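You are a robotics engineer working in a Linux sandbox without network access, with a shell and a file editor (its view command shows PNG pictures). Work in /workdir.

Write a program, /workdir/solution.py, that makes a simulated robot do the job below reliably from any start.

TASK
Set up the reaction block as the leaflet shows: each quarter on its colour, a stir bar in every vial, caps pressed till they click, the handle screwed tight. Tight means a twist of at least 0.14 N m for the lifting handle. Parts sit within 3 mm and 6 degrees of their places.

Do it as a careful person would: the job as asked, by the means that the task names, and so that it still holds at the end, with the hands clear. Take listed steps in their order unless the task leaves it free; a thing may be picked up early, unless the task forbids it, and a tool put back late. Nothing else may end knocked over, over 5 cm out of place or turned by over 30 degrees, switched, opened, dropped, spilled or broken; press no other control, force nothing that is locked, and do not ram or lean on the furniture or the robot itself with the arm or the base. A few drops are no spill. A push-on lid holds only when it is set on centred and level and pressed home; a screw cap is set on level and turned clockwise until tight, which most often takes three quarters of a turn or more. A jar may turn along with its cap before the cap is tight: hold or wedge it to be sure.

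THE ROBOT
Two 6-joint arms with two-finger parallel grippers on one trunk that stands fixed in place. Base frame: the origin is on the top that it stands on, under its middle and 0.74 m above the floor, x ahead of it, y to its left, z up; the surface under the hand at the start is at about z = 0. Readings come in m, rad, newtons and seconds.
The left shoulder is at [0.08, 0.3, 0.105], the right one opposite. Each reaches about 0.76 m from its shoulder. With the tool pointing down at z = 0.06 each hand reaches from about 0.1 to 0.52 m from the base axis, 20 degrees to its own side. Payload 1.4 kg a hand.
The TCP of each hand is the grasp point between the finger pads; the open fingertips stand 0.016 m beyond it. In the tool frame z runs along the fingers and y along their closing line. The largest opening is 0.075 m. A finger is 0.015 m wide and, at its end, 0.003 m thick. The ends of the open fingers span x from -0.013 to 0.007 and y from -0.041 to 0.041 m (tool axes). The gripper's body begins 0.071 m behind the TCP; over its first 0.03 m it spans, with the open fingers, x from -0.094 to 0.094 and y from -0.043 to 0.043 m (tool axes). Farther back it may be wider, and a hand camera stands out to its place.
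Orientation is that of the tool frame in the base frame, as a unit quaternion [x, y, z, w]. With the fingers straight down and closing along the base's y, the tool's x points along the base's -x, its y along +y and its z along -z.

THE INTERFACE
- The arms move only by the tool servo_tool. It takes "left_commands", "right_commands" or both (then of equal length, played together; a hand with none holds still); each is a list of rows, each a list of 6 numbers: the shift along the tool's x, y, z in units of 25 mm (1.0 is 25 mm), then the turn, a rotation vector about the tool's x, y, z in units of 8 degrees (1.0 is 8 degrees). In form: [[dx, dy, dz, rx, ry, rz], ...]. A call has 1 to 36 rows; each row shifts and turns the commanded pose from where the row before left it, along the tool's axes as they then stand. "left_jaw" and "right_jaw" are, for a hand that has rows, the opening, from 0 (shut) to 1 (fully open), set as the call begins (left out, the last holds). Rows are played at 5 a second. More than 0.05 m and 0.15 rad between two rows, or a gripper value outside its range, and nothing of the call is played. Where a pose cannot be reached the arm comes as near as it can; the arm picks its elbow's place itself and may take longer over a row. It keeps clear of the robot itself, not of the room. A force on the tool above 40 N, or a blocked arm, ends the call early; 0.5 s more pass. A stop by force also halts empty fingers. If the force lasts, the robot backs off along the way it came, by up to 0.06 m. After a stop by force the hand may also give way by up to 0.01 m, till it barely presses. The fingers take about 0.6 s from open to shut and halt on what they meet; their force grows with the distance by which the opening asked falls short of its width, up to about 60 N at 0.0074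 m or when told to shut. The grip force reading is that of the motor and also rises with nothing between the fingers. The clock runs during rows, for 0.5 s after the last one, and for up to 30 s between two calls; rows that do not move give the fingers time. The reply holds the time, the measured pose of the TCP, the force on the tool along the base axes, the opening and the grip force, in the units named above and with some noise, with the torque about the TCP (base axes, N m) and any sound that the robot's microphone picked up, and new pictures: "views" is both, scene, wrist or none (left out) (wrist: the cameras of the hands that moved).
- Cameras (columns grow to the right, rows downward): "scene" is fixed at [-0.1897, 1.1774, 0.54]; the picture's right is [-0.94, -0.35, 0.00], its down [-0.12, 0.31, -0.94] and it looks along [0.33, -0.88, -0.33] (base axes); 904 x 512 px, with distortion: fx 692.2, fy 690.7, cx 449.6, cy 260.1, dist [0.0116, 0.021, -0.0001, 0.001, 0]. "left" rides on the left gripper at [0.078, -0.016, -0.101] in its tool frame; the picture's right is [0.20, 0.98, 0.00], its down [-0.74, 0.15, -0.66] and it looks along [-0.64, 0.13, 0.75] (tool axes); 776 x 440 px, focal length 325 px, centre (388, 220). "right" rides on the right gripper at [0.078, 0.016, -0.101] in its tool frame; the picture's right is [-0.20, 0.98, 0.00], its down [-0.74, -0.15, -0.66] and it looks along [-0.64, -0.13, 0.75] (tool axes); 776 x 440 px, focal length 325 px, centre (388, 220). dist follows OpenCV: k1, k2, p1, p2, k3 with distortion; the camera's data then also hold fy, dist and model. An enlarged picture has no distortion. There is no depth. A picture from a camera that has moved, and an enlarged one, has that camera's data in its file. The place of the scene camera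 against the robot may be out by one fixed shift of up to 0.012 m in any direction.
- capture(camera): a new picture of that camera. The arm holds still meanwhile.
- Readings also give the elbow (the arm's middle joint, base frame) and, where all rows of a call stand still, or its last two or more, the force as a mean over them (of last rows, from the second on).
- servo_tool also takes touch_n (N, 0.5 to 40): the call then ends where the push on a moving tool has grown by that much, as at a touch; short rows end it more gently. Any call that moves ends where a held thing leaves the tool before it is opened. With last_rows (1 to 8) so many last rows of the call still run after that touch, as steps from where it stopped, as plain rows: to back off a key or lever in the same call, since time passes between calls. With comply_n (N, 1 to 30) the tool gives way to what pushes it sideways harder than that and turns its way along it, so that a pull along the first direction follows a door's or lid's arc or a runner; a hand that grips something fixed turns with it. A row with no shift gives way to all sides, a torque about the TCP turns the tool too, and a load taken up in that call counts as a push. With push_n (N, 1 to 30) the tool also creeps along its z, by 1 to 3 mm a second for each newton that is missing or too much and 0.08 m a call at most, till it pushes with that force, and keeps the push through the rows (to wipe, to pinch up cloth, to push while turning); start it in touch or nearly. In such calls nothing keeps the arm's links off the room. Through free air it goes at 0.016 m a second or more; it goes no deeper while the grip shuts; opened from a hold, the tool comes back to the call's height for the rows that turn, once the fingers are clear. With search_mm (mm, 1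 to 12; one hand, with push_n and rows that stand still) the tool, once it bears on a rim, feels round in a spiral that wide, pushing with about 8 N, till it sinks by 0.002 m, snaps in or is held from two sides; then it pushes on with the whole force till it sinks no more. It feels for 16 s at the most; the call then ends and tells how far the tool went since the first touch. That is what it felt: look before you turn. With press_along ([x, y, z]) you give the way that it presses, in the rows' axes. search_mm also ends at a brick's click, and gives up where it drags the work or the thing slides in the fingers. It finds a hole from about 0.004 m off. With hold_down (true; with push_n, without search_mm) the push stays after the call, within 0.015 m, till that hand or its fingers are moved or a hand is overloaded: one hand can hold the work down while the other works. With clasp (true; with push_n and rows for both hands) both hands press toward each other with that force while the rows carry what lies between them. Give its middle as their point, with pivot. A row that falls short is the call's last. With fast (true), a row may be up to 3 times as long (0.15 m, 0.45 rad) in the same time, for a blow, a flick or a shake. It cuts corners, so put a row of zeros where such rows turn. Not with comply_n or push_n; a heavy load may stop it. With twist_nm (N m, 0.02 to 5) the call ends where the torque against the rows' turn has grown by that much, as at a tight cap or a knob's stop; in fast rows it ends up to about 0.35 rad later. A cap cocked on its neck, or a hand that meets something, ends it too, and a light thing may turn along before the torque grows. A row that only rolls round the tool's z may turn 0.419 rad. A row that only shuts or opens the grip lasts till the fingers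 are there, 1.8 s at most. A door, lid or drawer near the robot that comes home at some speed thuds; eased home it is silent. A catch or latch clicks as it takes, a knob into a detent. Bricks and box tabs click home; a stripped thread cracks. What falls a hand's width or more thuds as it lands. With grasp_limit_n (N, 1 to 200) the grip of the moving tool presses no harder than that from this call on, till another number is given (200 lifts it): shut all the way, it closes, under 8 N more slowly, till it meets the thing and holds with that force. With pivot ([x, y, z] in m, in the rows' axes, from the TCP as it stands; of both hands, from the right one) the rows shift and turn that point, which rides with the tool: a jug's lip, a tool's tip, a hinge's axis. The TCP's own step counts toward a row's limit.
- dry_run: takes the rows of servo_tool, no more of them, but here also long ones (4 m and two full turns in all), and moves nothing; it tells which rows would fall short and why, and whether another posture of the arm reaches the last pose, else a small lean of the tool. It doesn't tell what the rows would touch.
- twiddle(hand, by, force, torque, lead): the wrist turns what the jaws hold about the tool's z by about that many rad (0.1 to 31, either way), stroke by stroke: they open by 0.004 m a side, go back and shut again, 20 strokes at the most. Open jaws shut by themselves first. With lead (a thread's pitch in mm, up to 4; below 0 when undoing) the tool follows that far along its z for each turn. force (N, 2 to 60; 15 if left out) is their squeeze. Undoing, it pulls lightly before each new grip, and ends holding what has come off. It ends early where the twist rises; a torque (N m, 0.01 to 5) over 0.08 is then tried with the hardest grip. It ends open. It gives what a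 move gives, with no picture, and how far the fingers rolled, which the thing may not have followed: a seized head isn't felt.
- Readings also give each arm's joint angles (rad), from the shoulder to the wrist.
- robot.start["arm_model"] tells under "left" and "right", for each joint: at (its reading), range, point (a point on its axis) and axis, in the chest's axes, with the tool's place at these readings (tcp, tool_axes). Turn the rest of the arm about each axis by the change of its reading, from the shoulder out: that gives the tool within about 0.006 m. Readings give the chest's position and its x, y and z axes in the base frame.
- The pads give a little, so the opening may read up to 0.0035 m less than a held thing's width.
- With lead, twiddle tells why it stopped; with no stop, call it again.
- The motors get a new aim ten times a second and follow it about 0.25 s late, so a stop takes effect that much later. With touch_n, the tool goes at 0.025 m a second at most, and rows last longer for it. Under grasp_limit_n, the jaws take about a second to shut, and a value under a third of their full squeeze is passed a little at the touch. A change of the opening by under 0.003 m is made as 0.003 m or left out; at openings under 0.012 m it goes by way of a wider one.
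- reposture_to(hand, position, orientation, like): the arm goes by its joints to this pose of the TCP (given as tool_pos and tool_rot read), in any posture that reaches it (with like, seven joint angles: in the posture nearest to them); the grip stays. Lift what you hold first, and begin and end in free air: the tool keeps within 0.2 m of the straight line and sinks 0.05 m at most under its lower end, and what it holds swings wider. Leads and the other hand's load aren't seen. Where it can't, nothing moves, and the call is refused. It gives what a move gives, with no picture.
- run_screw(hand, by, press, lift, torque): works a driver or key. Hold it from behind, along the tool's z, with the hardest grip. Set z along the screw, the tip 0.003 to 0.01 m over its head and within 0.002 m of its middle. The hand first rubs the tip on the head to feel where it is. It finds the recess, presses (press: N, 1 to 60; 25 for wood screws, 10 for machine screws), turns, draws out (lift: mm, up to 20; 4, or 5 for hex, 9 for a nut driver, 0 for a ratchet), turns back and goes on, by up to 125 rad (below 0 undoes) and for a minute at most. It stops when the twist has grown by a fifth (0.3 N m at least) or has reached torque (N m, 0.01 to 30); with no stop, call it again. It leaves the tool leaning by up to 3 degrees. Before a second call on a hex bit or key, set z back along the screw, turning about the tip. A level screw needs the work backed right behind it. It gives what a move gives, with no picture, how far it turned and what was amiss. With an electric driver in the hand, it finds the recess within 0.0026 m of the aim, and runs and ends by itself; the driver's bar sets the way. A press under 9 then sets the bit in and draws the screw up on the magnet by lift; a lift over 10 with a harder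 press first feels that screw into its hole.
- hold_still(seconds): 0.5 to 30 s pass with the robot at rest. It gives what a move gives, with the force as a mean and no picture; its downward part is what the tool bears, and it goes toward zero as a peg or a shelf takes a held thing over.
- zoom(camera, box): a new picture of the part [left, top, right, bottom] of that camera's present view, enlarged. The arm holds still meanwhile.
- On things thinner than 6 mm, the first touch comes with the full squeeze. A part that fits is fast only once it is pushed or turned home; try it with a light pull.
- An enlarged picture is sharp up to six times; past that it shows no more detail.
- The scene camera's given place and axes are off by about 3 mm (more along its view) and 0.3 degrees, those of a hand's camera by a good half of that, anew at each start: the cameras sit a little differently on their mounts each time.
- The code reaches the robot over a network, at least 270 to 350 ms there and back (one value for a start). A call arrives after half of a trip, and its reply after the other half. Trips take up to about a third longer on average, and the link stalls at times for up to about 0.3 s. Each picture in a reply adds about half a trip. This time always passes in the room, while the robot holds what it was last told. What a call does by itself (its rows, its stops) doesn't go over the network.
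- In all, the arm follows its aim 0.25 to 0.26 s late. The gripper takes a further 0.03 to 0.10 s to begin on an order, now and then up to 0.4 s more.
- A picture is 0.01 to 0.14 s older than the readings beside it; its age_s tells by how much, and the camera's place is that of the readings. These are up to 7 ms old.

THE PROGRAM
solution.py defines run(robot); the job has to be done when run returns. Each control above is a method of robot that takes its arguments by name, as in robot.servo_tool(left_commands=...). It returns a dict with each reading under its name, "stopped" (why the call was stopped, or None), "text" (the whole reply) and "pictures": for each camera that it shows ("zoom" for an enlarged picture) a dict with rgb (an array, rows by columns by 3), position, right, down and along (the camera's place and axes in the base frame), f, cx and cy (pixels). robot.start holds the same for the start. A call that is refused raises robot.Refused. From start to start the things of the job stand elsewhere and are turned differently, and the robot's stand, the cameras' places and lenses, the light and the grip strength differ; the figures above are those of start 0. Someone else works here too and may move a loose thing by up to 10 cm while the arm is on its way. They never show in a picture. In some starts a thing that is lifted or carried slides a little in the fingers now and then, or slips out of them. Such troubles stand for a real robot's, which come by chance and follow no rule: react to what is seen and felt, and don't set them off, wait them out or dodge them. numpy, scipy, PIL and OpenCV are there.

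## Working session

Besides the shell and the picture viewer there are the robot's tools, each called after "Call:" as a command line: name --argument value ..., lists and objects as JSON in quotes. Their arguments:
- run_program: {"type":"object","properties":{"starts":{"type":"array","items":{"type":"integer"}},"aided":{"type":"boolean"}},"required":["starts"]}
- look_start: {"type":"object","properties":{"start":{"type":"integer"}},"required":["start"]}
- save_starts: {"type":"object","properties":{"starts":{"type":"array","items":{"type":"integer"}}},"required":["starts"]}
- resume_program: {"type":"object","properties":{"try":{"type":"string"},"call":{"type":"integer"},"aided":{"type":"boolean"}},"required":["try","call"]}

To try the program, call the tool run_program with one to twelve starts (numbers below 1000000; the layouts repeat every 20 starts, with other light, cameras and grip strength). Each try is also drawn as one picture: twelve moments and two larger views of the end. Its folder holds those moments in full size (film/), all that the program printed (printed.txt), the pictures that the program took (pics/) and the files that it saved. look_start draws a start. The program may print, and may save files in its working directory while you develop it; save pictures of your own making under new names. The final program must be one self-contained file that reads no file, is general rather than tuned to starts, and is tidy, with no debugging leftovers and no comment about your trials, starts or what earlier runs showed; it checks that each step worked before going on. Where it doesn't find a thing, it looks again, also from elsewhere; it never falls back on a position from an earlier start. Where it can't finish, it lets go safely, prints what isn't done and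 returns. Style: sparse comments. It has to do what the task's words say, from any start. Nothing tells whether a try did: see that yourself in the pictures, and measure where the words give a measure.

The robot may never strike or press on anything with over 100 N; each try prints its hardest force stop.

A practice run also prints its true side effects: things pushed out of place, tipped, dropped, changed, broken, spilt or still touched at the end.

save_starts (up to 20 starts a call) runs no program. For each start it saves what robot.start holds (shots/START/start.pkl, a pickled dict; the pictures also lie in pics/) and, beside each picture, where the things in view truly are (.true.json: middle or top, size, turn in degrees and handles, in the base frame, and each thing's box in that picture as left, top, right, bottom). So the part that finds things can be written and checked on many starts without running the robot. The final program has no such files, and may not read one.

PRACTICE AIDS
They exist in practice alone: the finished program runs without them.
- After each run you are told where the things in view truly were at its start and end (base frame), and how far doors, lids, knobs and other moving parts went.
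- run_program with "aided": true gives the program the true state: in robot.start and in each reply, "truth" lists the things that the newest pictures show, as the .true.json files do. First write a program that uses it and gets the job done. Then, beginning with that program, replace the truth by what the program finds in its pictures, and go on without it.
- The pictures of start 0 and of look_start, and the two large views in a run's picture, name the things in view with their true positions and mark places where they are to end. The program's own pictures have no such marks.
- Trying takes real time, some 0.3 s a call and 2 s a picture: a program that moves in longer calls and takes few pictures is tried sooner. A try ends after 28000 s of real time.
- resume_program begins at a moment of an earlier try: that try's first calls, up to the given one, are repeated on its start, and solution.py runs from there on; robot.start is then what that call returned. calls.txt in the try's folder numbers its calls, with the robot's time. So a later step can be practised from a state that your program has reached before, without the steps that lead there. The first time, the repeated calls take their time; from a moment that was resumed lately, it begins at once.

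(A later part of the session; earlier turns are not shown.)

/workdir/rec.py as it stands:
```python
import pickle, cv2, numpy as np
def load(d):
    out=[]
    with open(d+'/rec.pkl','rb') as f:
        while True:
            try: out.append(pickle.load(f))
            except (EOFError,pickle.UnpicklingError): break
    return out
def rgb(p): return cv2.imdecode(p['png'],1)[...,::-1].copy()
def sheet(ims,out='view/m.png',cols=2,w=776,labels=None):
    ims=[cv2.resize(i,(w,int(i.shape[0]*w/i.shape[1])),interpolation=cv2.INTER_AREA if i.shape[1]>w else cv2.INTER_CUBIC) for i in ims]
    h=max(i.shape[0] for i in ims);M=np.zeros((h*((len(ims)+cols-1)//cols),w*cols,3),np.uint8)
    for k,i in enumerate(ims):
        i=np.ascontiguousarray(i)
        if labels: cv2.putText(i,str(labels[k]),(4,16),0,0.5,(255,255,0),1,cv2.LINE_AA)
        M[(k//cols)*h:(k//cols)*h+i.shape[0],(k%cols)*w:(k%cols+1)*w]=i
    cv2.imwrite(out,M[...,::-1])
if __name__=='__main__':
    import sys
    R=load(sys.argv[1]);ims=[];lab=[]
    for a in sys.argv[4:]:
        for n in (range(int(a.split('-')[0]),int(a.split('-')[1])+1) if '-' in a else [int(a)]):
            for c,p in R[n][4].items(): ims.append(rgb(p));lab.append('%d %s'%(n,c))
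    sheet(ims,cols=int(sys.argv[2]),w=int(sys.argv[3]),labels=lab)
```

```bash
cd /workdir; cat src/i_plan.py
```

```text
HOVER, RELAY = 0.04, 2.0
PAD = np.array([[FINGER_EDGE, -0.01], [FINGER_EDGE, 0.016], [-0.005, 0.016], [-0.027, -0.01]])
PAD = np.vstack([np.linspace(a, b, 40) for a, b in zip(PAD, PAD[1:])])


class Grip:
    """The tool's pose in a part's frame. Early is how far above its seat the part has to be let go."""

    def __init__(self, point, closing, tilt, pad, width, slack, cost, early=0.0, straight_up=False):
        R = about(2, closing - np.pi / 2) @ about(1, -tilt) @ np.diag([-1.0, 1, -1])
        self.T = pose(point - R @ [pad[0], 0, pad[1]], R)
        self.width, self.opening, self.early = width, width + 2 * slack, early
        self.cost = cost + 0.3 * min(abs(tilt / (30 * DEG)), 2.3) ** 2
        self.back = EZ if straight_up else -R[:, 2]

    def moved_to(self, T, R=np.eye(3)):
        grip = copy.copy(self)
        grip.T, grip.back = T, R @ self.back
        return grip


def all_round(point, axes, width, reach=0.008):
    """Grips from every side that close along the y of these axes."""
    grip = Grip(0 * EZ, np.pi / 2, 0, (0.001, reach), width, 0.0075, 1.2)
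    return [grip.moved_to(pose(point, R) @ grip.T, R) for R in axes @ about(1, np.arange(0, 360, 15) * DEG)]


def round_grip(low, tilt, width, slack, cost=0.0, early=0.0):
    """Across the part's axis, with the pads reaching down to the height low."""
    pad = 0.001 + 0.005 * np.clip(tilt / (25 * DEG), -1, 1), 0.016 - 0.01 * ramp(abs(tilt), 30 * DEG, 70 * DEG)
    return Grip(EZ * low, np.pi / 2, tilt, pad, width, slack, cost, early)


def wall_grip(way, flip, tilt, inner, outer, top, depth, slack, cost=0.0, early=0.0):
    """From above, with one finger in a round hole and the other outside its wall."""
    R = about(2, tilt)[:2, :2]
    across, down = (PAD @ R.T).T
    across = across[down > down.max() - depth]
    inner = np.sqrt(inner ** 2 - np.ptp(across) ** 2 / 4)
    pad = np.array([(across.min() + across.max()) / 2, down.max() - depth]) @ R
    point = heading(np.array(way)) * (inner + outer) / 2 + EZ * top
    return Grip(point, way + flip * np.pi, tilt, pad, outer - inner, slack, cost, early, True)


@functools.lru_cache(None)
def grips(shape, tumbled=False):
    tilts = lambda low, high: np.arange(low, high + 1, 7.5) * DEG
    across = lambda z, *sizes: all_round(z * EZ, np.eye(3), *sizes) * tumbled
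    if isinstance(shape, Ring):
        return [wall_grip(0.0, flip, t, shape.inner, shape.outer, shape.height, 0.015, 0.008, early=0.007)
                for flip in (0, 1) for t in tilts(0, 45)]
    if isinstance(shape, Quarter):
        walls = [wall_grip(way * DEG, flip, t, shape.bore, 0.024, shape.height, depth, 0.005, ramp(t, 15 * DEG, 0), early)
                 for way, depth, early in ((0, 0.0115, 0.002), (135, 0.015, 0), (-135, 0.015, 0)) for flip in (0, 1) for t in tilts(0, 45)]
        flats = [all_round([0.0001, side * 0.006, 0.017], about(2, (side * 45 + flip) * DEG), 0.057, 0.007)
                 for side in (-1, 1) for flip in (-90, 90)]
        faces = [all_round([x, y, 0.017], about(0, flip * DEG), 0.0336)
                 for x, y in ((-0.018, 0), (0.006, 0.024), (0.006, -0.024)) for flip in (-90, 90)]
        return walls + sum(flats + faces, []) * tumbled
    if isinstance(shape, Handle):
        return [round_grip(0.055, t, 0.028, 0.0075) for t in tilts(-30, 90)] + across(0.065, 0.028)
    if isinstance(shape, Probe):
        return [round_grip(0.077, t, 0.013, 0.008) for t in tilts(-30, 90)] + across(0.087, 0.013, 0.012)
    if isinstance(shape, Vial):
        standing = [round_grip(low, t, 0.0272, 0.007, cost, max(0.0, 0.035 - low))
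                    for low, cost in ((0.044, 0.15), (0.035, 0), (0.024, 0.8)) for t in tilts(-45, 60)]
        return standing + [Grip(EZ * z, np.pi / 2, t, (0.001, reach), 0.0272, 0.007, cost)
                           for z, reach, cost in ((0.043, 0.0065, -0.5), (0.039, 0.011, 0.3), (0.014, 0.008, 1.0))
                           for t in np.r_[tilts(52.5, 135), -tilts(45, 135)]]
    if isinstance(shape, Cap):
        return [round_grip(low, t, 0.0338, 0.006, cost + 0.4 * (t / (20 * DEG) - 0.5) ** 2)
                for low, cost in ((0.0025, 0), (0.005, 1.0)) for t in tilts(-52.5, 60)] + across(0.006, 0.0338, 0.012)
    return [Grip(-0.0045 * EZ, closing, t, (0.001 + 0.004 * np.clip(t / (25 * DEG), -1, 1), 0.016), width, 0.005, cost)
            for closing, width, cost in ((np.pi / 2, 0.018, 0), (0, 0.0072, 0.8)) for t in tilts(-37.5, 45)]


def alike(shape, T):
    """All poses in which the part looks the same as at T."""
    if not shape.symmetric:
        return T @ spins(180 if isinstance(shape, Bar) else 360)
    if abs(T[2, 2]) > 0.5:
        return T @ spins(10)
    side = unit(np.cross(T[:3, 2], EZ))
    rolls = np.array([-30, -20, -10, 0, 10, 20, 30]) * DEG
    return pose(T[:3, 3], np.c_[np.cross(side, T[:3, 2]), side, T[:3, 2]]) @ pose(R=about(2, np.r_[rolls, rolls + np.pi]))


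def underside(shape, T):
    """How low the fingers may go beside the part. A stir bar may lie on a small block."""
    low = put(T, skin(shape))[:, 2].min()
    return low - (0.008 if low > 0.009 else 0.003) * isinstance(shape, Bar)


class Station:
    """Where a part is taken or left: poses that are all as good, and how far it must rise to be free of the place.
    A part that is let go aslant settles at the station after."""

    def __init__(self, shape, poses, rise=0.03, final=False, skip=(), after=None):
        self.shape, self.poses, self.rise, self.final, self.skip, self.after = shape, poses, rise, final, skip, after or self
        self.floor = 0.0 if final or underside(shape, poses[0]) > 0.03 else underside(shape, poses[0])


def source(part):
    if part.astray():
        station = part.tried.station()
        rise = station.rise - (part.T - part.tried.T)[2, 3].clip(0, 0.008)
        return Station(part.shape, alike(part.shape, part.T), rise, False, station.skip)
    return Station(part.shape, alike(part.shape, part.T), 0.036)


def rate(room, arm, part, station, options):
    """For each grip, the cost of its best use at the station, and the part's pose for that."""
    G, back = np.array([g.T for g in options]), np.array([g.back for g in options])
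    opening, width, early = np.array([(g.opening, g.width, g.early * station.final) for g in options]).T
    tools = shifted(station.poses[:, None] @ G, early[:, None] * EZ)
    back = back @ np.swapaxes(station.poses[:, :3, :3], 1, 2)
    up = np.broadcast_to((station.rise - early)[:, None] * EZ, back.shape)
    q = np.array([inverse(arm.base, shifted(tools, d)) for d in (0, back * HOVER / 2, back * HOVER, up / 2, up)])
    free = arm.leeway(q).min(0)
    tips = tools[..., 2, 3] - abs(tools[..., 2, 1]) * (opening / 2 + 0.003) + (tools[..., 2, [0, 2]] @ PAD[::13].T).min(-1)
    cost = ramp(free, 0.25, 0) ** 2 + 0.25 * abs(q[0, ..., 4]) + 0.1 * abs(q[0, ..., 5]) + 0.3 * ramp(q[2, ..., 2], 1.2, 0.75)
    cost += arm.wariness(tools)
    cost[(free < 0) | (tips < station.floor + 0.0003) | (tools[..., 2, 2] > -0.25)] = np.inf
    cost[cost > np.sort(cost, 0)[min(13, len(cost) - 1)]] = np.inf
    clear = np.where(np.isfinite(cost), FAR, 0)
    for rows, gaps in (([0], opening), ([1, 2], opening), ([3, 4], width)):
        i, k = np.nonzero(clear > 0.001)
        if len(i):
            here = room.clearance(arm, q[rows][:, i, k], gaps[k], skip=(part, *station.skip), floor=station.floor - 0.012)
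            clear[i, k] = np.minimum(clear[i, k], here.min(0))
    cost += np.where(clear > 0.001, 2 * ramp(clear, 0.012, 0) ** 2, np.inf)
    i, k = np.nonzero(np.isfinite(cost))
    if len(i) and not station.final:
        low, dip = room.stoop(arm, q[0, i, k], opening[k])
        cost[i, k] += np.where(low > station.floor, 1.5 * dip, np.inf)
    elif len(i):
        eyes, feet = (forward(arm.base, q[4, i, k]) @ arm.mount)[:, :3, 3], station.poses[i, :3, 3] + station.rise * EZ
        cost[i, k] += room.dimness(eyes, feet, (part, *station.skip))
        if isinstance(station.shape, Vial):
            cost[i, k] += 4 * room.shade(eyes, feet + Vial.label[0] * EZ, [part]) ** 2
    return cost.min(0), station.poses[cost.argmin(0)]


class Move:
    """One arm takes the part with one grip, at the pose seen as source, and leaves it at the station."""

    def __init__(self, cost, arm, grip, source, station):
        self.cost, self.arm, self.grip, self.source, self.station = cost, arm, grip, source, station


def laid(shape, tilt, spin):
    """The part lying on the ground with its middle over the origin."""
    R = about(1, tilt * DEG) @ about(2, spin * DEG)
    return pose(-(R @ shape.middle) * [1, 1, 0] - (skin(shape) @ R[2]).min() * EZ, R)


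def tipped(shape, place, tilt, spin, settled):
    start, end = laid(shape, tilt, spin), laid(shape, settled, spin)
    edge = skin(shape)[put(start, skin(shape))[:, 2].argmin()]
    after = Station(shape, alike(shape, place @ shifted(end, put(start - end, edge) * EX)))
    return Station(shape, alike(shape, place @ start), after=after if settled != tilt else None)


def rests(shape, spots, tilt):
    """Stations at which a part can be left on the way: upright, or else tipped by up to that tilt."""
    if tilt:
        ways = shape.tips + [(t, spin, t) for t, spin in shape.lies if t > 45]
        return [tipped(shape, pose(p) @ S, *way) for p in spots[:2] for S in spins(45) for way in ways if way[0] <= tilt]
    if shape.symmetric:
        poses = [] if isinstance(shape, Probe) else pose(spots)
    else:
        turns = spins(30, 180) @ pose(EZ * Bar.thick) if isinstance(shape, Bar) else spins(20)
        poses = [pose(p) @ S for p in spots[:8 if isinstance(shape, Bar) else 3] for S in turns]
    return [Station(shape, alike(shape, T)) for T in poses]


def plan(room, parts, goal):
    """The first move of the cheapest way to bring one of the parts to the goal, if need be by putting it down between."""
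    shape, tumbled = parts[0].shape, any(p.T[2, 2] < 0.8 for p in parts)
    options = grips(shape, tumbled)
    own = np.tile([g.cost for g in options], 2)

    def costs(part, station):
        cost, poses = zip(*(rate(room, arm, part, station, options) for arm in room.arms))
        return np.concatenate(cost), np.concatenate(poses)

    takes = []
    for part in parts:
        cost, poses = costs(part, source(part))
        takes.append((part, cost + own, poses))
    sole = parts[0] if len(parts) == 1 else None
    onward = [(costs(sole, goal)[0], goal)]

    def best():
        total, part, k, poses, station = min((((cost + rest).min(), part, (cost + rest).argmin(), poses, station)
                                              for part, cost, poses in takes for rest, station in onward), key=lambda c: c[0])
        return part, Move(total, room.arms[k // len(options)], options[k % len(options)], poses[k], station)

    for tilt, enough in ((0, RELAY + 1), (180 if tumbled else 20, 3 * RELAY + 1)):
        if best()[1].cost < enough:
            break
        stops = rests(shape, room.free_spots(parts), tilt)
        rated = {s: costs(sole, s)[0] for s in {*stops, *(s.after for s in stops)}}
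        for _ in range(2):
            rest = own + np.min([cost for cost, _ in onward], 0)
            onward += [(rated[s] + RELAY + (rated[s.after] + rest).min(), s) for s in stops]
    return best()


def quadrant(colour):
    return pose(R=about(2, QUADRANT[colour] + np.pi / 4)) @ pose([PITCH_CIRCLE, 0, FLOOR])


class Seat:
    """Where a part belongs on the one below it, and how far above that the two first meet."""

    def __init__(self, shape, below, T, entry):
        self.shape, self.below, self.local, self.entry = shape, below, T, entry
        self.part = self.candidate = None

    @property
    def T(self):
        return self.below.part.T @ self.local

    def take(self, part):
        self.part, part.seat = part, self
        if not isinstance(part.shape, Bar):
            self.confine()

    def confine(self):
        """Keeps its part upright and within the play that it has there."""
        off = inv(self.T) @ self.part.T
        shift = off[:3, 3] * [1, 1, 0]
        spin = 0 if self.shape.symmetric else np.clip(yaw_of(off), -1.5 * DEG, 1.5 * DEG)
        self.part.T = self.T @ pose(shift * self.shape.play / max(norm(shift), self.shape.play), about(2, spin))
        self.part.doubt = doubts(0.6 * self.shape.play, 0.3 * DEG, 0.7 * DEG, 0.0003)

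    def station(self):
        poses = self.T @ spins(10) if isinstance(self.shape, Bar) else alike(self.shape, self.T)
        return Station(self.shape, poses, max(self.entry, 0.034 * isinstance(self.shape, Quarter)) + 0.006, True,
                       [self.below.part] * isinstance(self.below.shape, Vial))


def leaflet_steps(stirrer):
    holder = Seat(stirrer.shape, None, None, 0)
    holder.part, vial, bar, cap, foot = stirrer, Vial(), Bar(), Cap(), Quarter.height - Quarter.depth
    quarters = [Seat(Quarter(colour), holder, quadrant(colour), RIM - FLOOR) for colour in QUADRANT]
    vials = [Seat(vial, below, pose(foot * EZ), Quarter.depth) for below in quarters]
    return {"insulating ring": [Seat(Ring(), holder, pose(PLATE * EZ), RIM - PLATE)],
            "quarters": quarters,
            "lifting handle": [Seat(Handle(), holder, pose(POST * EZ), STUD - POST)],
            "vials": vials,
            "stir bars": [Seat(bar, below, pose((Vial.height + 0.0115) * EZ), 0.0) for below in vials],
            "caps": [Seat(cap, below, pose((Vial.height - 0.0078) * EZ), 0.0078) for below in vials],
            "temperature probe": [Seat(Probe(), quarters[3], pose([*Quarter.socket, foot]), Quarter.depth)]}


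def hardest(room, seats):
    """The seat that would be hardest to get at once the others are taken."""
    def cost(seat):
        room.fixtures, fixtures = room.fixtures + [Part(s.shape, s.T) for s in seats if s is not seat], room.fixtures
        options, station = grips(seat.shape), seat.station()
        costs = [(rate(room, arm, None, station, options)[0] + [g.cost for g in options]).min() for arm in room.arms]
        room.fixtures = fixtures
        return min(costs[0] + RELAY * (side < 0), costs[1] + RELAY * (side > 0))

    side = sum(p.T[1, 3] for p in room.parts if type(p.shape) is type(seats[0].shape) and not p.seat)
    return seats[0] if len(seats) == 1 else max(seats, key=cost)
```

```bash
cd /workdir; ls runs/023_start83/shot | tail -30 | tr '\n' ' '; cat dev/ms.py; python3 dev/ms.py 023_start83 3 640 315 316 318 328 330 333 336 338
```

```text
0186_verify.jpg 0188_inspect.jpg 0196_register.jpg 0198_register.jpg 0249_inspect.jpg 0251_inspect.jpg 0260_register.jpg 0262_register.jpg 0264_register.jpg 0275_verify.jpg 0278_inspect.jpg 0280_inspect.jpg 0287_register.jpg 0289_register.jpg 0292_register.jpg 0302_verify.jpg 0305_inspect.jpg 0307_inspect.jpg 0315_register.jpg 0316_register.jpg 0318_inhand.jpg 0321_register.jpg 0322_register.jpg 0324_inhand.jpg 0327_register.jpg 0328_register.jpg 0330_inhand.jpg 0333_lost.jpg 0336_follow.jpg 0338_inhand.jpg import sys,glob,cv2
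sys.path.insert(0,'/workdir')
import rec
d,cols,w=sys.argv[1],int(sys.argv[2]),int(sys.argv[3])
fs=[f for n in sys.argv[4:] for f in sorted(glob.glob('/workdir/runs/%s/shot/%04d_*'%(d,int(n))))]
rec.sheet([cv2.imread(f)[...,::-1] for f in fs],'/workdir/view/m.png',cols,w,[f.split('/')[-1] for f in fs])
```

View /workdir/view/m.png

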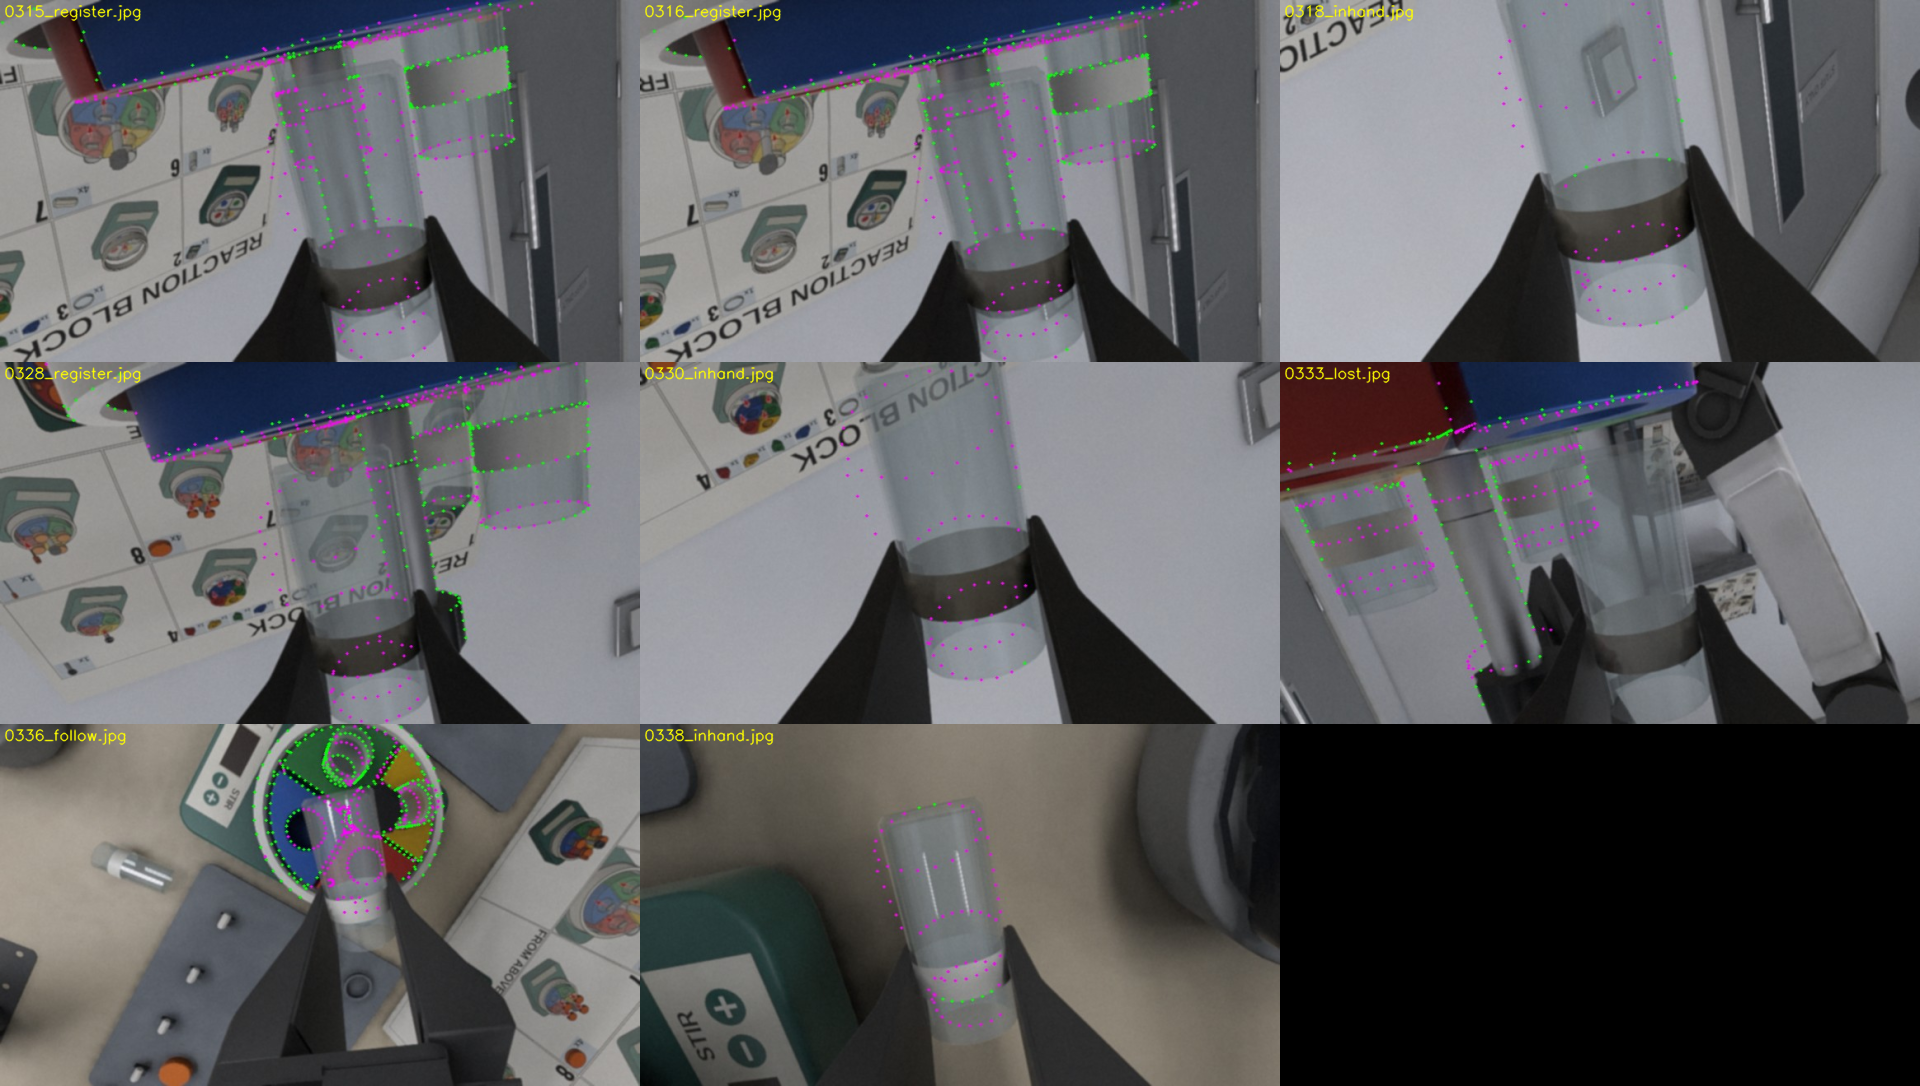

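```bash
cd /workdir; cat src/d_fit.py; grep -n "class Vial" -A32 src/b_shapes.py
```

```text
HUES = {"red": 0, "orange": 24, "yellow": 46, "green": 134, "blue": 222, "teal": 165}


def hsv(rgb):
    flat = np.asarray(rgb, np.float32).reshape(-1, 1, 3) / 255
    return cv2.cvtColor(flat, cv2.COLOR_RGB2HSV).reshape(np.shape(rgb))


def ramp(x, zero, one):
    return np.clip((x - zero) / (one - zero), 0, 1)


def likeness(rgb, paint):
    h, s, v = np.moveaxis(hsv(rgb), -1, 0)
    if paint in HUES:
        wide = 2.0 if paint in ("green", "blue") else 1.0
        return ramp(abs((h - HUES[paint] + 180) % 360 - 180), 16 * wide, 8 * wide) * ramp(s, 0.3, 0.45) * ramp(v, 0.03, 0.08)
    if paint == "white":
        return ramp(s, 0.3, 0.18) * ramp(v, 0.2, 0.35)
    if paint == "black":
        return ramp(v, 0.4, 0.25)
    return ramp(s, 0.5, 0.3)


def contrast(inner, outer, paint):
    """How much the step between two colours looks like the border of a face with that paint."""
    step = (inner - outer) / (40 + (inner + outer).mean(-1, keepdims=True) / 2)
    lighter = step.mean(-1)
    size = abs(lighter) + 1.5 * norm(step - lighter[..., None])
    if paint == "label":
        return np.maximum(lighter, 0) / (abs(lighter) + 0.08) * likeness(inner, "white")
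    if paint == "band":
        return size / (size + 0.12) * likeness(inner, "white") * (0.6 + 0.4 * (lighter > 0))
    if paint in ("rim", "fold", "fine"):
        beyond = likeness(outer, "orange")
        return size / (size + 0.15) * likeness(inner, "orange") * (1 - 0.7 * beyond if paint == "rim" else beyond)
    return size / (size + 0.15) * (0.7 if paint == "shiny" else likeness(inner, paint))


def hidden(P, eye, blockers):
    way = unit(eye - P)
    out = np.zeros(len(P), bool)
    steps = np.r_[np.arange(0.0015, 0.07, 0.002), np.arange(0.07, 0.16, 0.004)]
    for shape, T in blockers:
        middle = put(T, shape.middle) - P
        near = np.flatnonzero(~out & (norm(np.cross(middle, way)) < shape.bound))
        if len(near):
            Q = put(inv(T), (P[near, None] + way[near, None] * steps[:, None]).reshape(-1, 3))
            out[near] = shape.hides(Q).reshape(len(near), -1).any(1)
    return out


class Trace:
    """The edges of one part that one view can show."""

    def __init__(self, view, part, others=()):
        self.view, self.part = view, part
        T = part.pose_in(view)
        edges = part.shape.edges(put(inv(T), view.eye))
        P, along, inward = (np.concatenate([e[k] for e in edges]) for k in range(3))
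        paint = np.concatenate([[e[3]] * len(e[0]) for e in edges])
        keep = view.open_at(view.pixel(put(T, P))) & ((paint != "fine") | (view.f > 2500 * norm(view.eye - T[:3, 3])))
        keep[keep] = ~hidden(put(T, P[keep]), view.eye, [(p.shape, p.pose_in(view)) for p in {part, *others}])
        self.P, self.along, self.inward, self.paint = P[keep], along[keep], inward[keep], paint[keep]

    def project(self):
        view, T = self.view, self.part.pose_in(self.view)
        self.world = put(T, self.P)
        self.uv = view.pixel(self.world)
        self.scale = view.f / np.maximum(put(view.back, self.world)[:, 2], 0.02)

    def orient(self):
        self.project()
        view, T = self.view, self.part.pose_in(self.view)
        self.tangent = unit(view.pixel(put(T, self.P + 1e-4 * self.along)) - self.uv)
        normal = self.tangent[:, ::-1] * [1, -1]
        side = ((view.pixel(put(T, self.P + 1e-4 * self.inward)) - self.uv) * normal).sum(1)
        self.normal = normal * np.where(side < 0, -1, 1)[:, None]

    def border(self, inner, outer):
        """How much each pair of colours looks like the two sides of its edge."""
        strength = np.zeros(inner.shape[:-1])
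        for paint in set(self.paint):
            i = self.paint == paint
            strength[i] = contrast(inner[i], outer[i], paint)
        return strength

    def votes(self, shifts):
        """How much of the outline fits after each of these shifts in the picture."""
        sides = [self.uv[:, None] + shifts + (self.normal * self.scale[:, None] * d)[:, None] for d in (0.001, -0.001)]
        strength = self.border(*(np.float32(self.view.pick(self.view.smooth, uv)) for uv in sides))
        return (strength * self.view.open_at(sides[0]) * self.view.open_at(sides[1])).sum(0)

    def search(self, reach):
        self.orient()
        view, width = self.view, np.maximum(reach * self.scale, 1.5)
        k = np.arange(-10, 11)
        step = np.maximum(width / 5, 0.7)
        spots = self.uv[:, None] + self.normal[:, None] * (step[:, None] * k)[..., None]
        colours = sum(view.sample(spots + self.tangent[:, None] * t) for t in (-2, 0, 2)) / 3
        strength = self.border(colours[:, 2:], colours[:, :-2]) * view.open_at(spots[:, 2:]) * view.open_at(spots[:, :-2])
        slope = norm(colours[:, 2:] - colours[:, :-2]) + 1e-3
        peak = (slope[:, 1:-1] >= slope[:, 2:]) & (slope[:, 1:-1] >= slope[:, :-2])
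        strength = strength[:, 1:-1] * peak
        best = (strength * np.exp(-0.5 * (step[:, None] * k[2:-2] / width[:, None]) ** 2)).argmax(1)
        rows = np.arange(len(best))
        a, b, c = (slope[rows, best + j] for j in range(3))
        offset = step * (k[2:-2][best] + np.clip((a - c) / np.minimum(2 * (a + c - 2 * b), -1e-6), -0.5, 0.5))
        self.found, self.strength = self.uv + self.normal * offset[:, None], strength[rows, best]

    def misfit(self):
        """Distances (m) from the edges found, and the directions in which they were measured."""
        self.project()
        view = self.view
        lean = -((self.uv - view.centre) * self.normal).sum(1) / view.f
        return ((self.found - self.uv) * self.normal).sum(1) / self.scale, np.c_[self.normal, lean] @ view.cam[:3, :3].T

    def agreement(self):
        error = self.misfit()[0]
        return ramp(self.strength, 0.08, 0.3) * (abs(error) < 0.0004 + 0.7 / self.scale)


def best_shift(views, parts, others, span, axes=np.eye(3), steps=21):
    """The shift of the parts, up to span each way, with which their outlines as a whole fit the pictures best, and its score."""
    shifts, score = grid(*[np.linspace(-span, span, steps)] * len(axes)) @ axes, 0
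    for view in views:
        traces = [t for t in (Trace(view, part, [*parts, *others]) for part in parts) if len(t.P)]
        for t in traces:
            t.orient()
            middle, step = t.world.mean(0), span / (0.6 * steps) * t.scale.mean()
            moves = np.round((view.pixel(middle + shifts) - view.pixel(middle)) / step) @ [1, 1j]
            cells, index = np.unique(moves, return_inverse=True)
            score = score + t.votes(np.c_[cells.real, cells.imag] * step)[index] / (sum(len(t.P) for t in traces) + 5)
    score = score - 0.06 * (norm(shifts) / span) ** 2
    return shifts[score.argmax()], score.max()


def agreement(traces):
    """How many points of these traces lie on an edge, as a share, and how many there are."""
    votes = np.concatenate([t.agreement() for t in traces] + [[]])
    return votes.sum() / (len(votes) + 3), len(votes)


def closeness(views):
    """A finer measure than agreement, for choosing between fits that both agree."""
    votes = np.concatenate([t.strength * np.exp(-0.5 * (t.misfit()[0] / (0.0001 + 0.5 / t.scale)) ** 2)
                            for v in views for t in v.traces] + [[]])
    return votes.sum() / (len(votes) + 30)


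def lever(direction, P, origin):
    return np.c_[direction, np.cross(P - origin, direction)]


def adjust(views, parts, others=(), reach=0.004, loose=(0.0007, 0.15 * DEG)):
    """Moves parts and cameras, each as far as its doubt allows, till model edges lie on picture edges."""
    things = [*parts, *views]
    slot = {t: slice(6 * k, 6 * k + 6) for k, t in enumerate(things)}
    prior = np.zeros((6 * len(things),) * 2)
    for t in things:
        prior[slot[t], slot[t]] = np.linalg.inv(t.doubt) if t in parts else np.diag(np.repeat(loose, 3) ** -2.0)
    x = np.concatenate([t.strayed() for t in things])
    traces = []
    for k, width in enumerate(np.geomspace(reach, 0.0003, 7)):
        if k in (0, 2, 4):
            traces = [t for t in (Trace(v, p, [*parts, *others]) for v in views for p in parts) if len(t.P)]
        for t in traces:
            t.search(width)
        for shrink in (1.0, 0.6, 0.4):
            H, g = prior.copy(), -prior @ x
            for t in traces:
                error, direction = t.misfit()
                noise = np.hypot(0.0002, 0.6 / t.scale)
                weight = t.strength / (noise ** 2 + (width / 4) ** 2) / (1 + (error / (shrink * width + noise)) ** 2) ** 2
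                J = np.zeros((len(error), len(x)))
                J[:, slot[t.part]] = lever(direction, t.world, t.part.pose_in(t.view)[:3, 3])
                if t.part.holder is not t.view.arm:
                    J[:, slot[t.view]] = -lever(direction, t.world, t.view.eye)
                H += J.T @ (J * weight[:, None])
                g += J.T @ (weight * error)
            d = np.linalg.solve(H, g)
            x += d
            for t in things:
                t.nudge(d[slot[t]])
    spread = np.linalg.inv(H)
    for p in parts:
        p.match, p.points = agreement(t for t in traces if t.part is p)
    for v in views:
        v.spread, v.traces = spread[slot[v], slot[v]], [t for t in traces if t.view is v]
172:class Vial(Shape):
173-    outer, height, label, opaque, paint = 0.0137, 0.0617, (0.0378, 0.0478), False, "label"
174-    count, lean, fall, seated = 4, 1.5 * DEG, 0.017, (0.005, 8 * DEG, 0.006)
175-
176-    def edges(self, eye):
177-        return [circle(0.0139, self.label[0], 28, UPWARD, "band"), circle(0.0139, self.label[1], 28, DOWNWARD, "band"),
178-                circle(self.outer, self.height, 24, INWARD, "shiny"), circle(0.0126, 0.001, 20, INWARD, "shiny"),
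179-                *flanks(eye, 0.0139, *self.label, 4, "band"), *flanks(eye, self.outer, 0, self.height, 12, "shiny")]
180-
181-    def distance(self, P):
182-        return tube(P, 0, self.outer, 0, self.height)
183-
184-    def hides(self, P):
185-        return tube(P, 0.0121, 0.0136, self.label[0] + 0.002, self.label[1] - 0.0003) < 0
186-
187-
188-class Cap(Shape):
189-    outer, height, paint = 0.0169, 0.012, "orange"
190-    count, lean, drop, play, squeeze = 4, 8 * DEG, height, 0.0005, 35
191-    lies, tips = [(15, 0), (90, 0), (180, 0)], [(15, 0, 0), (45, 0, 0)]
192-
193-    def edges(self, eye):
194-        """An edge is a fold where the faces on both its sides are in sight, and part of the outline elsewhere."""
195-        out, chamfer = flanks(eye, self.outer, 0, self.height, 3, "rim"), (0.75, 0.66)
196-        for r, z, faces, fold in ((self.outer, 0.0002, (DOWNWARD, OUTWARD), "fold"), (self.outer, 0.0073, (OUTWARD, OUTWARD), "fine"),
197-                                  (0.01695, 0.01085, (OUTWARD, chamfer), "fold"), (0.01595, self.height, (chamfer, UPWARD), "fine")):
198-            P, along, _, _ = circle(r, z, 32, INWARD, None)
199-            seen = sum((circle(r, z, 32, face, None)[2] * unit(eye - P)).sum(1) > 0.03 for face in faces)
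200-            out += [(P[i], along[i], unit(self.middle - P[i]), paint) for i, paint in ((seen == 1, "rim"), (seen == 2, fold)) if i.any()]
201-        return out
202-
203-    def distance(self, P):
204-        return np.maximum(tube(P, 0, self.outer, 0, self.height), (radius(P) - self.outer + P[..., 2] - 0.01085) * 0.707)
```

```bash
cd /workdir; cat src/h_cell.py; grep -n "def wariness" -A8 src/e_arm.py; cat dev/heldstat.py; cat dev/rp.py
```

```text
# Places from which each hand looks over the table: radius, azimuth, height, tilt, roll.
SURVEY = [(0.3, -3, 0.19, 12, 0), (0.3, -45, 0.2, 14, 0), (0.17, -42, 0.18, 7, 0), (0.2, 0, 0.175, 4, 90), (0.16, 0, 0.175, 5, 0),
          (0.2, 25, 0.175, 4, -90), (0.3, 35, 0.19, 12, 0), (0.17, 50, 0.18, 7, 0)]
PARK = (0.2, 40, 0.21, 18, 0)


def stance(arm, r, azimuth, z, tilt, roll):
    p = arm.base + r * heading(np.array(arm.side * azimuth * DEG)) + z * EZ
    return inverse(arm.base, aimed(arm.base, p, tilt * DEG, arm.side * roll * DEG))


class Cell(Room):
    """The robot in its room: moving, looking, and learning its own errors."""

    def __init__(self, robot):
        super().__init__()
        self.robot, self.stirrer, self.level, self.views, self.steps, self.clicks = robot, None, None, [], {}, 0
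        self.arms = [Arm(self, "left"), Arm(self, "right")]

    def call(self, name, **arguments):
        try:
            reply = getattr(self.robot, name)(**arguments)
        except self.robot.Refused as refusal:
            raise Trouble(f"the robot refused: {refusal}")
        self.clicks += any(word in str(reply.get("heard")) for word in ("snap", "click"))
        if reply.get("heard"): log('HEARD', reply["heard"])
        if "left_tool_pos" in reply:
            for arm in self.arms:
                arm.read(reply)
        return reply

    def way(self, arm, goal, jaw):
        gap = max(arm.gap, jaw or 0)
        if arm.leeway(goal) < -0.05 or self.clearance(arm, goal, gap, load_of(arm)) < -0.004:
            raise Trouble("a place is out of reach")
        for other in self.arms:
            if other is not arm and self.stirrer and abs(other.angles - stance(other, *PARK))[0] > 0.3:
                self.park(other)
        path = self.route(arm, goal, gap)
        if path is None:
            raise Trouble("no clear way")
        return path

    def move(self, arm, path, jaw=None):
        arm.follow(path, jaw=jaw)
        if norm(arm.tool[:3, 3] - forward(arm.base, path[-1])[:3, 3]) > 0.02:
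            raise Trouble("the arm fell short")

    def withdraw(self, arm):
        """Takes the hand a little way into the open."""
        arm.follow(self.escape(arm, arm.angles, arm.gap, load_of(arm)), 0.015, free=False)

    def travel(self, arm, goal, jaw=None):
        self.move(arm, self.way(arm, goal, jaw), jaw)

    def park(self, arm):
        path = self.route(arm, stance(arm, *PARK), arm.gap)
        if path is None:
            raise Trouble("no clear way back")
        self.move(arm, path)

    def approach(self, arm, T, target, jaw=None):
        """Goes toward T, up to the last place at a safe distance that has the target in sight. Tells if there is one."""
        path = self.way(arm, inverse(arm.base, T), jaw)
        tools = forward(arm.base, path)
        Q = put(inv(tools @ arm.lens), target[None])[:, 0]
        seen = (abs(Q[:, 0]) < 0.9 * Q[:, 2]) & (Q[:, 1] > -0.55 * Q[:, 2]) & (Q[:, 1] < 0.15 * Q[:, 2])
        if jaw:
            x, y, z = np.linspace(arm.mount[:3, 3], put(inv(tools), target[None])[:, 0], 40).T
            seen &= ~((x < FINGER_EDGE + 0.006) & (abs(abs(y) - jaw / 2 - 0.004) < 0.012) & (z < 0.022)).any(1)
        stops = np.flatnonzero(seen & (norm(tools[:, :3, 3] - T[:3, 3]) > 0.05) & (Q[:, 2] < 0.36))
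        if len(stops):
            self.move(arm, path[:stops[-1] + 1], jaw)
        return len(stops) > 0

    def look(self, arm, points=None):
        """A picture from the hand, enlarged round the points if they are given."""
        if points is not None:
            f, cx, cy = arm.optics
            Q = put(inv(arm.tool @ arm.lens), points)
            uv, size = Q[:, :2] / np.maximum(Q[:, 2:], 0.01) * f + [cx, cy], 2 * np.array([cx, cy])
            low, high = np.clip(uv.min(0), 0, size), np.clip(uv.max(0), 0, size)
            span = size * max(((high - low) / size).max(), 0.2)
            if span[0] < 0.9 * size[0]:
                corner = np.clip((low + high - span) / 2, 0, size - span)
                box = [int(x) for x in np.r_[corner, corner + span]]
                return View(self.call("zoom", camera=arm.name, box=box)["pictures"]["zoom"], arm)
        return View(self.call("capture", camera=arm.name)["pictures"][arm.name], arm)

    def viewpoints(self, arm, target, distances, margin, floor=None, ahead=25 * DEG):
        """Joint angles at which the hand's camera has the target well in sight, and the camera's places."""
        ways = grid(np.arange(0, 56, 5) * DEG, np.array([-105, -80, -40, 0, 40, 80, 105]) * DEG, np.array([-18, 0, 18]) * DEG, distances)
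        tools = aimed(arm.base, target, *ways.T[:3])
        sight = arm.mount[:3, 3] + ways[:, 3:] * [-np.sin(ahead), 0.1 * arm.side, np.cos(ahead)]
        tools = shifted(tools, -np.einsum("nij,nj->ni", tools[:, :3, :3], sight))
        q, eyes = inverse(arm.base, tools), (tools @ arm.mount)[:, :3, 3]
        keep = (arm.leeway(q) > 0.02) & (unit(eyes - target)[:, 2] > 0.42)
        for gap in (0, OPEN):
            keep[keep] = self.clearance(arm, q[keep], gap, load_of(arm), floor=floor) >= margin
        return q[keep], eyes[keep]

    def look_down(self, arm, target, size, skip=()):
        """A picture of the target from as nearly straight above as the hand gets."""
        q, eyes = map(np.vstack, zip(*(self.viewpoints(arm, target, (0.19, 0.22, 0.26), 0.015, ahead=a * DEG) for a in (14, 21))))
        if not len(q):
            raise Trouble("no place to look from")
        cost = 3 * radius(unit(eyes - target)) + self.dimness(eyes, target + 0.04 * EZ, skip) + 0.08 * norm(q - arm.angles)
        self.travel(arm, q[cost.argmin()])
        return self.look(arm, target + barrel(size, [0 * EZ, 0.06 * EZ]))

    def survey(self, aside):
        self.views = []
        for arm in self.arms:
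            for r, azimuth, *rest in SURVEY:
                with contextlib.suppress(Trouble):
                    self.travel(arm, stance(arm, r, azimuth + aside, *rest), OPEN)
                    self.views.append(self.look(arm))

    def find_stirrer(self):
        for aside in (0, 14, -14):
            self.survey(aside)
            found = np.array([dots[0] for dots in map(find_dots, self.views) if dots])
            if len(found):
                break
        else:
            raise Trouble("the stirrer was not found")
        T = found[norm(found[:, None, :3, 3] - found[:, :3, 3]).sum(1).argmin()]
        self.stirrer = Part(Stirrer(), T, doubts(1e-7, 1e-7))
        self.parts.append(self.stirrer)

    def sight_holder(self, arm, sightings):
        """Measures the hand's camera against the holder from several postures. Tells whether these agree."""
        stirrer, tried, count = self.stirrer, [], 0
        while count < 5 and len(tried) < 10:
            middle = put(stirrer.T, EZ * FLOOR)
            q, eyes = self.viewpoints(arm, middle, (0.22, 0.26, 0.3), 0.025, 0.1 if count else 0.135)
            if not len(q):
                break
            novelty = norm((q[:, None] - np.reshape(tried, (-1, 6))) * [1, 2, 2, 1, 1, 0.5]).min(1, initial=9)
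            steep = unit(eyes - middle)[:, 2]
            tried.append(q[(novelty + steep if count else np.minimum(novelty, 0.5) + steep - abs(q[:, 4:]).sum(1)).argmax()])
            if self.route(arm, tried[-1], OPEN) is None:
                continue
            self.travel(arm, tried[-1])
            for points in [middle + barrel(0.075, [0 * EZ])][:count] + [None]:
                view = self.look(arm, points)
                if measure_camera(view, stirrer):
                    sightings.append(sighting(view, stirrer))
                    count += 1
                    misfit = calibrate(self.arms, stirrer, sightings)
                    log('cal', arm.name, stirrer.match, stirrer.points, misfit.max())
                    if misfit.max() > 9 and count > 1:
                        return False
                    break
        return count >= 3

    def learn_arms(self):
        for _ in range(4):
            sightings = []
            if all(self.sight_holder(arm, sightings) for arm in self.arms):
                break
            for arm in self.arms:
                arm.params = MODEL_USUAL.copy()
            if sightings:
                arm, joints, seen, _ = sightings[-1]
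                T = arm.true_pose(joints) @ arm.lens @ inv(seen)
                self.stirrer.T = pose(put(T, FLOOR * EZ) * [1, 1, 0], about(2, yaw_of(T)))
        else:
            raise Trouble("the holder could not be measured")
        for view in self.views:
            view.update()


235:    def wariness(self, tools):
236-        """Added costs for tool poses like those at which something has gone wrong, and for closing along the same line there."""
237-        alike = lambda T: ramp(norm(((tools - T)[..., :3, :] * [1, 1, 1, 8]).reshape(tools.shape[:-2] + (12,))), 0.7, 0.2)
238-        in_line = lambda T: (norm(tools[..., :3, 3] - T[:3, 3]) < 0.025) * (tools[..., :3, 1] @ T[:3, 1]) ** 4
239-        return sum(0.7 * alike(T) for T in self.failed) + sum(0.3 * in_line(T) for arm in self.cell.arms for T in arm.failed)
240-
241-
import re,glob,sys,collections,numpy as np
rows=collections.defaultdict(list)
for f in sorted(sum((glob.glob('/workdir/runs/%s_*/log.txt'%r) for r in sys.argv[1:]),[])):
    kind=None;last=None
    for l in open(f):
        m=re.search(r'PLAN (\w+)',l)
        if m: kind=m.group(1)
        m=re.match(r'\[(\d+) .*?\] held ([\d.]+) (\d+)',l)
        if m: last=(float(m.group(2)),int(m.group(3)),f.split('/')[-2],int(m.group(1)))
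        m=re.search(r'line up (\d)',l)
        if m and int(m.group(1))>0: rows[kind].append(last)
for k,v in rows.items():
    a=np.array([x[:2] for x in v]);print(k,len(v),'match',np.percentile(a[:,0],[0,1,5,50]).round(2),'points',np.percentile(a[:,1],[0,1,5,50]), 'm*p',np.percentile(a.prod(1),[0,1,5,50]).round())
    if k!='Bar': print('   ',[(x[2][:3]+x[2][9:],x[3],round(x[0],2),x[1]) for x in sorted(v,key=lambda x:x[0]*x[1])[:9]])
import sys,os,importlib.util,pickle
sys.path.insert(0,'/workdir');import rec
def replay(run,s,hook):
    d=f'/workdir/runs/{run}_start{s}'
    spec=importlib.util.spec_from_file_location('solution',d+'/solution.py');S=importlib.util.module_from_spec(spec);sys.modules['solution']=S;spec.loader.exec_module(S)
    f=open(d+'/rec.pkl','rb')
    def nxt():
        n,name,k,r,pics=pickle.load(f);r=dict(r);r['pictures']={c:dict(p,rgb=rec.rgb(p)) for c,p in pics.items()};return n,name,k,r
    class Fake(S.Recorder):
        def __init__(s):
            s.n=0;s.clock=0;s.start=nxt()[3];s.Refused=KeyError;S.REC=s
        def __getattr__(s,name):
            def g(**k):
                s.n,nm,kk,r=nxt()
                assert nm==name,(s.n,nm,name)
                if r.get('truth') and r['pictures']: s.true=r['truth']
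                return r
            return g
    S.log=S.shot=S.checkpoint=lambda *a:None
    robot=Fake();c=S.Job(robot);hook(S,c,robot,d)
    try: c.work();print(s,'ok',robot.n,flush=True)
    except Exception as e: print(s,'diverged',robot.n,repr(e)[:100],flush=True)
```

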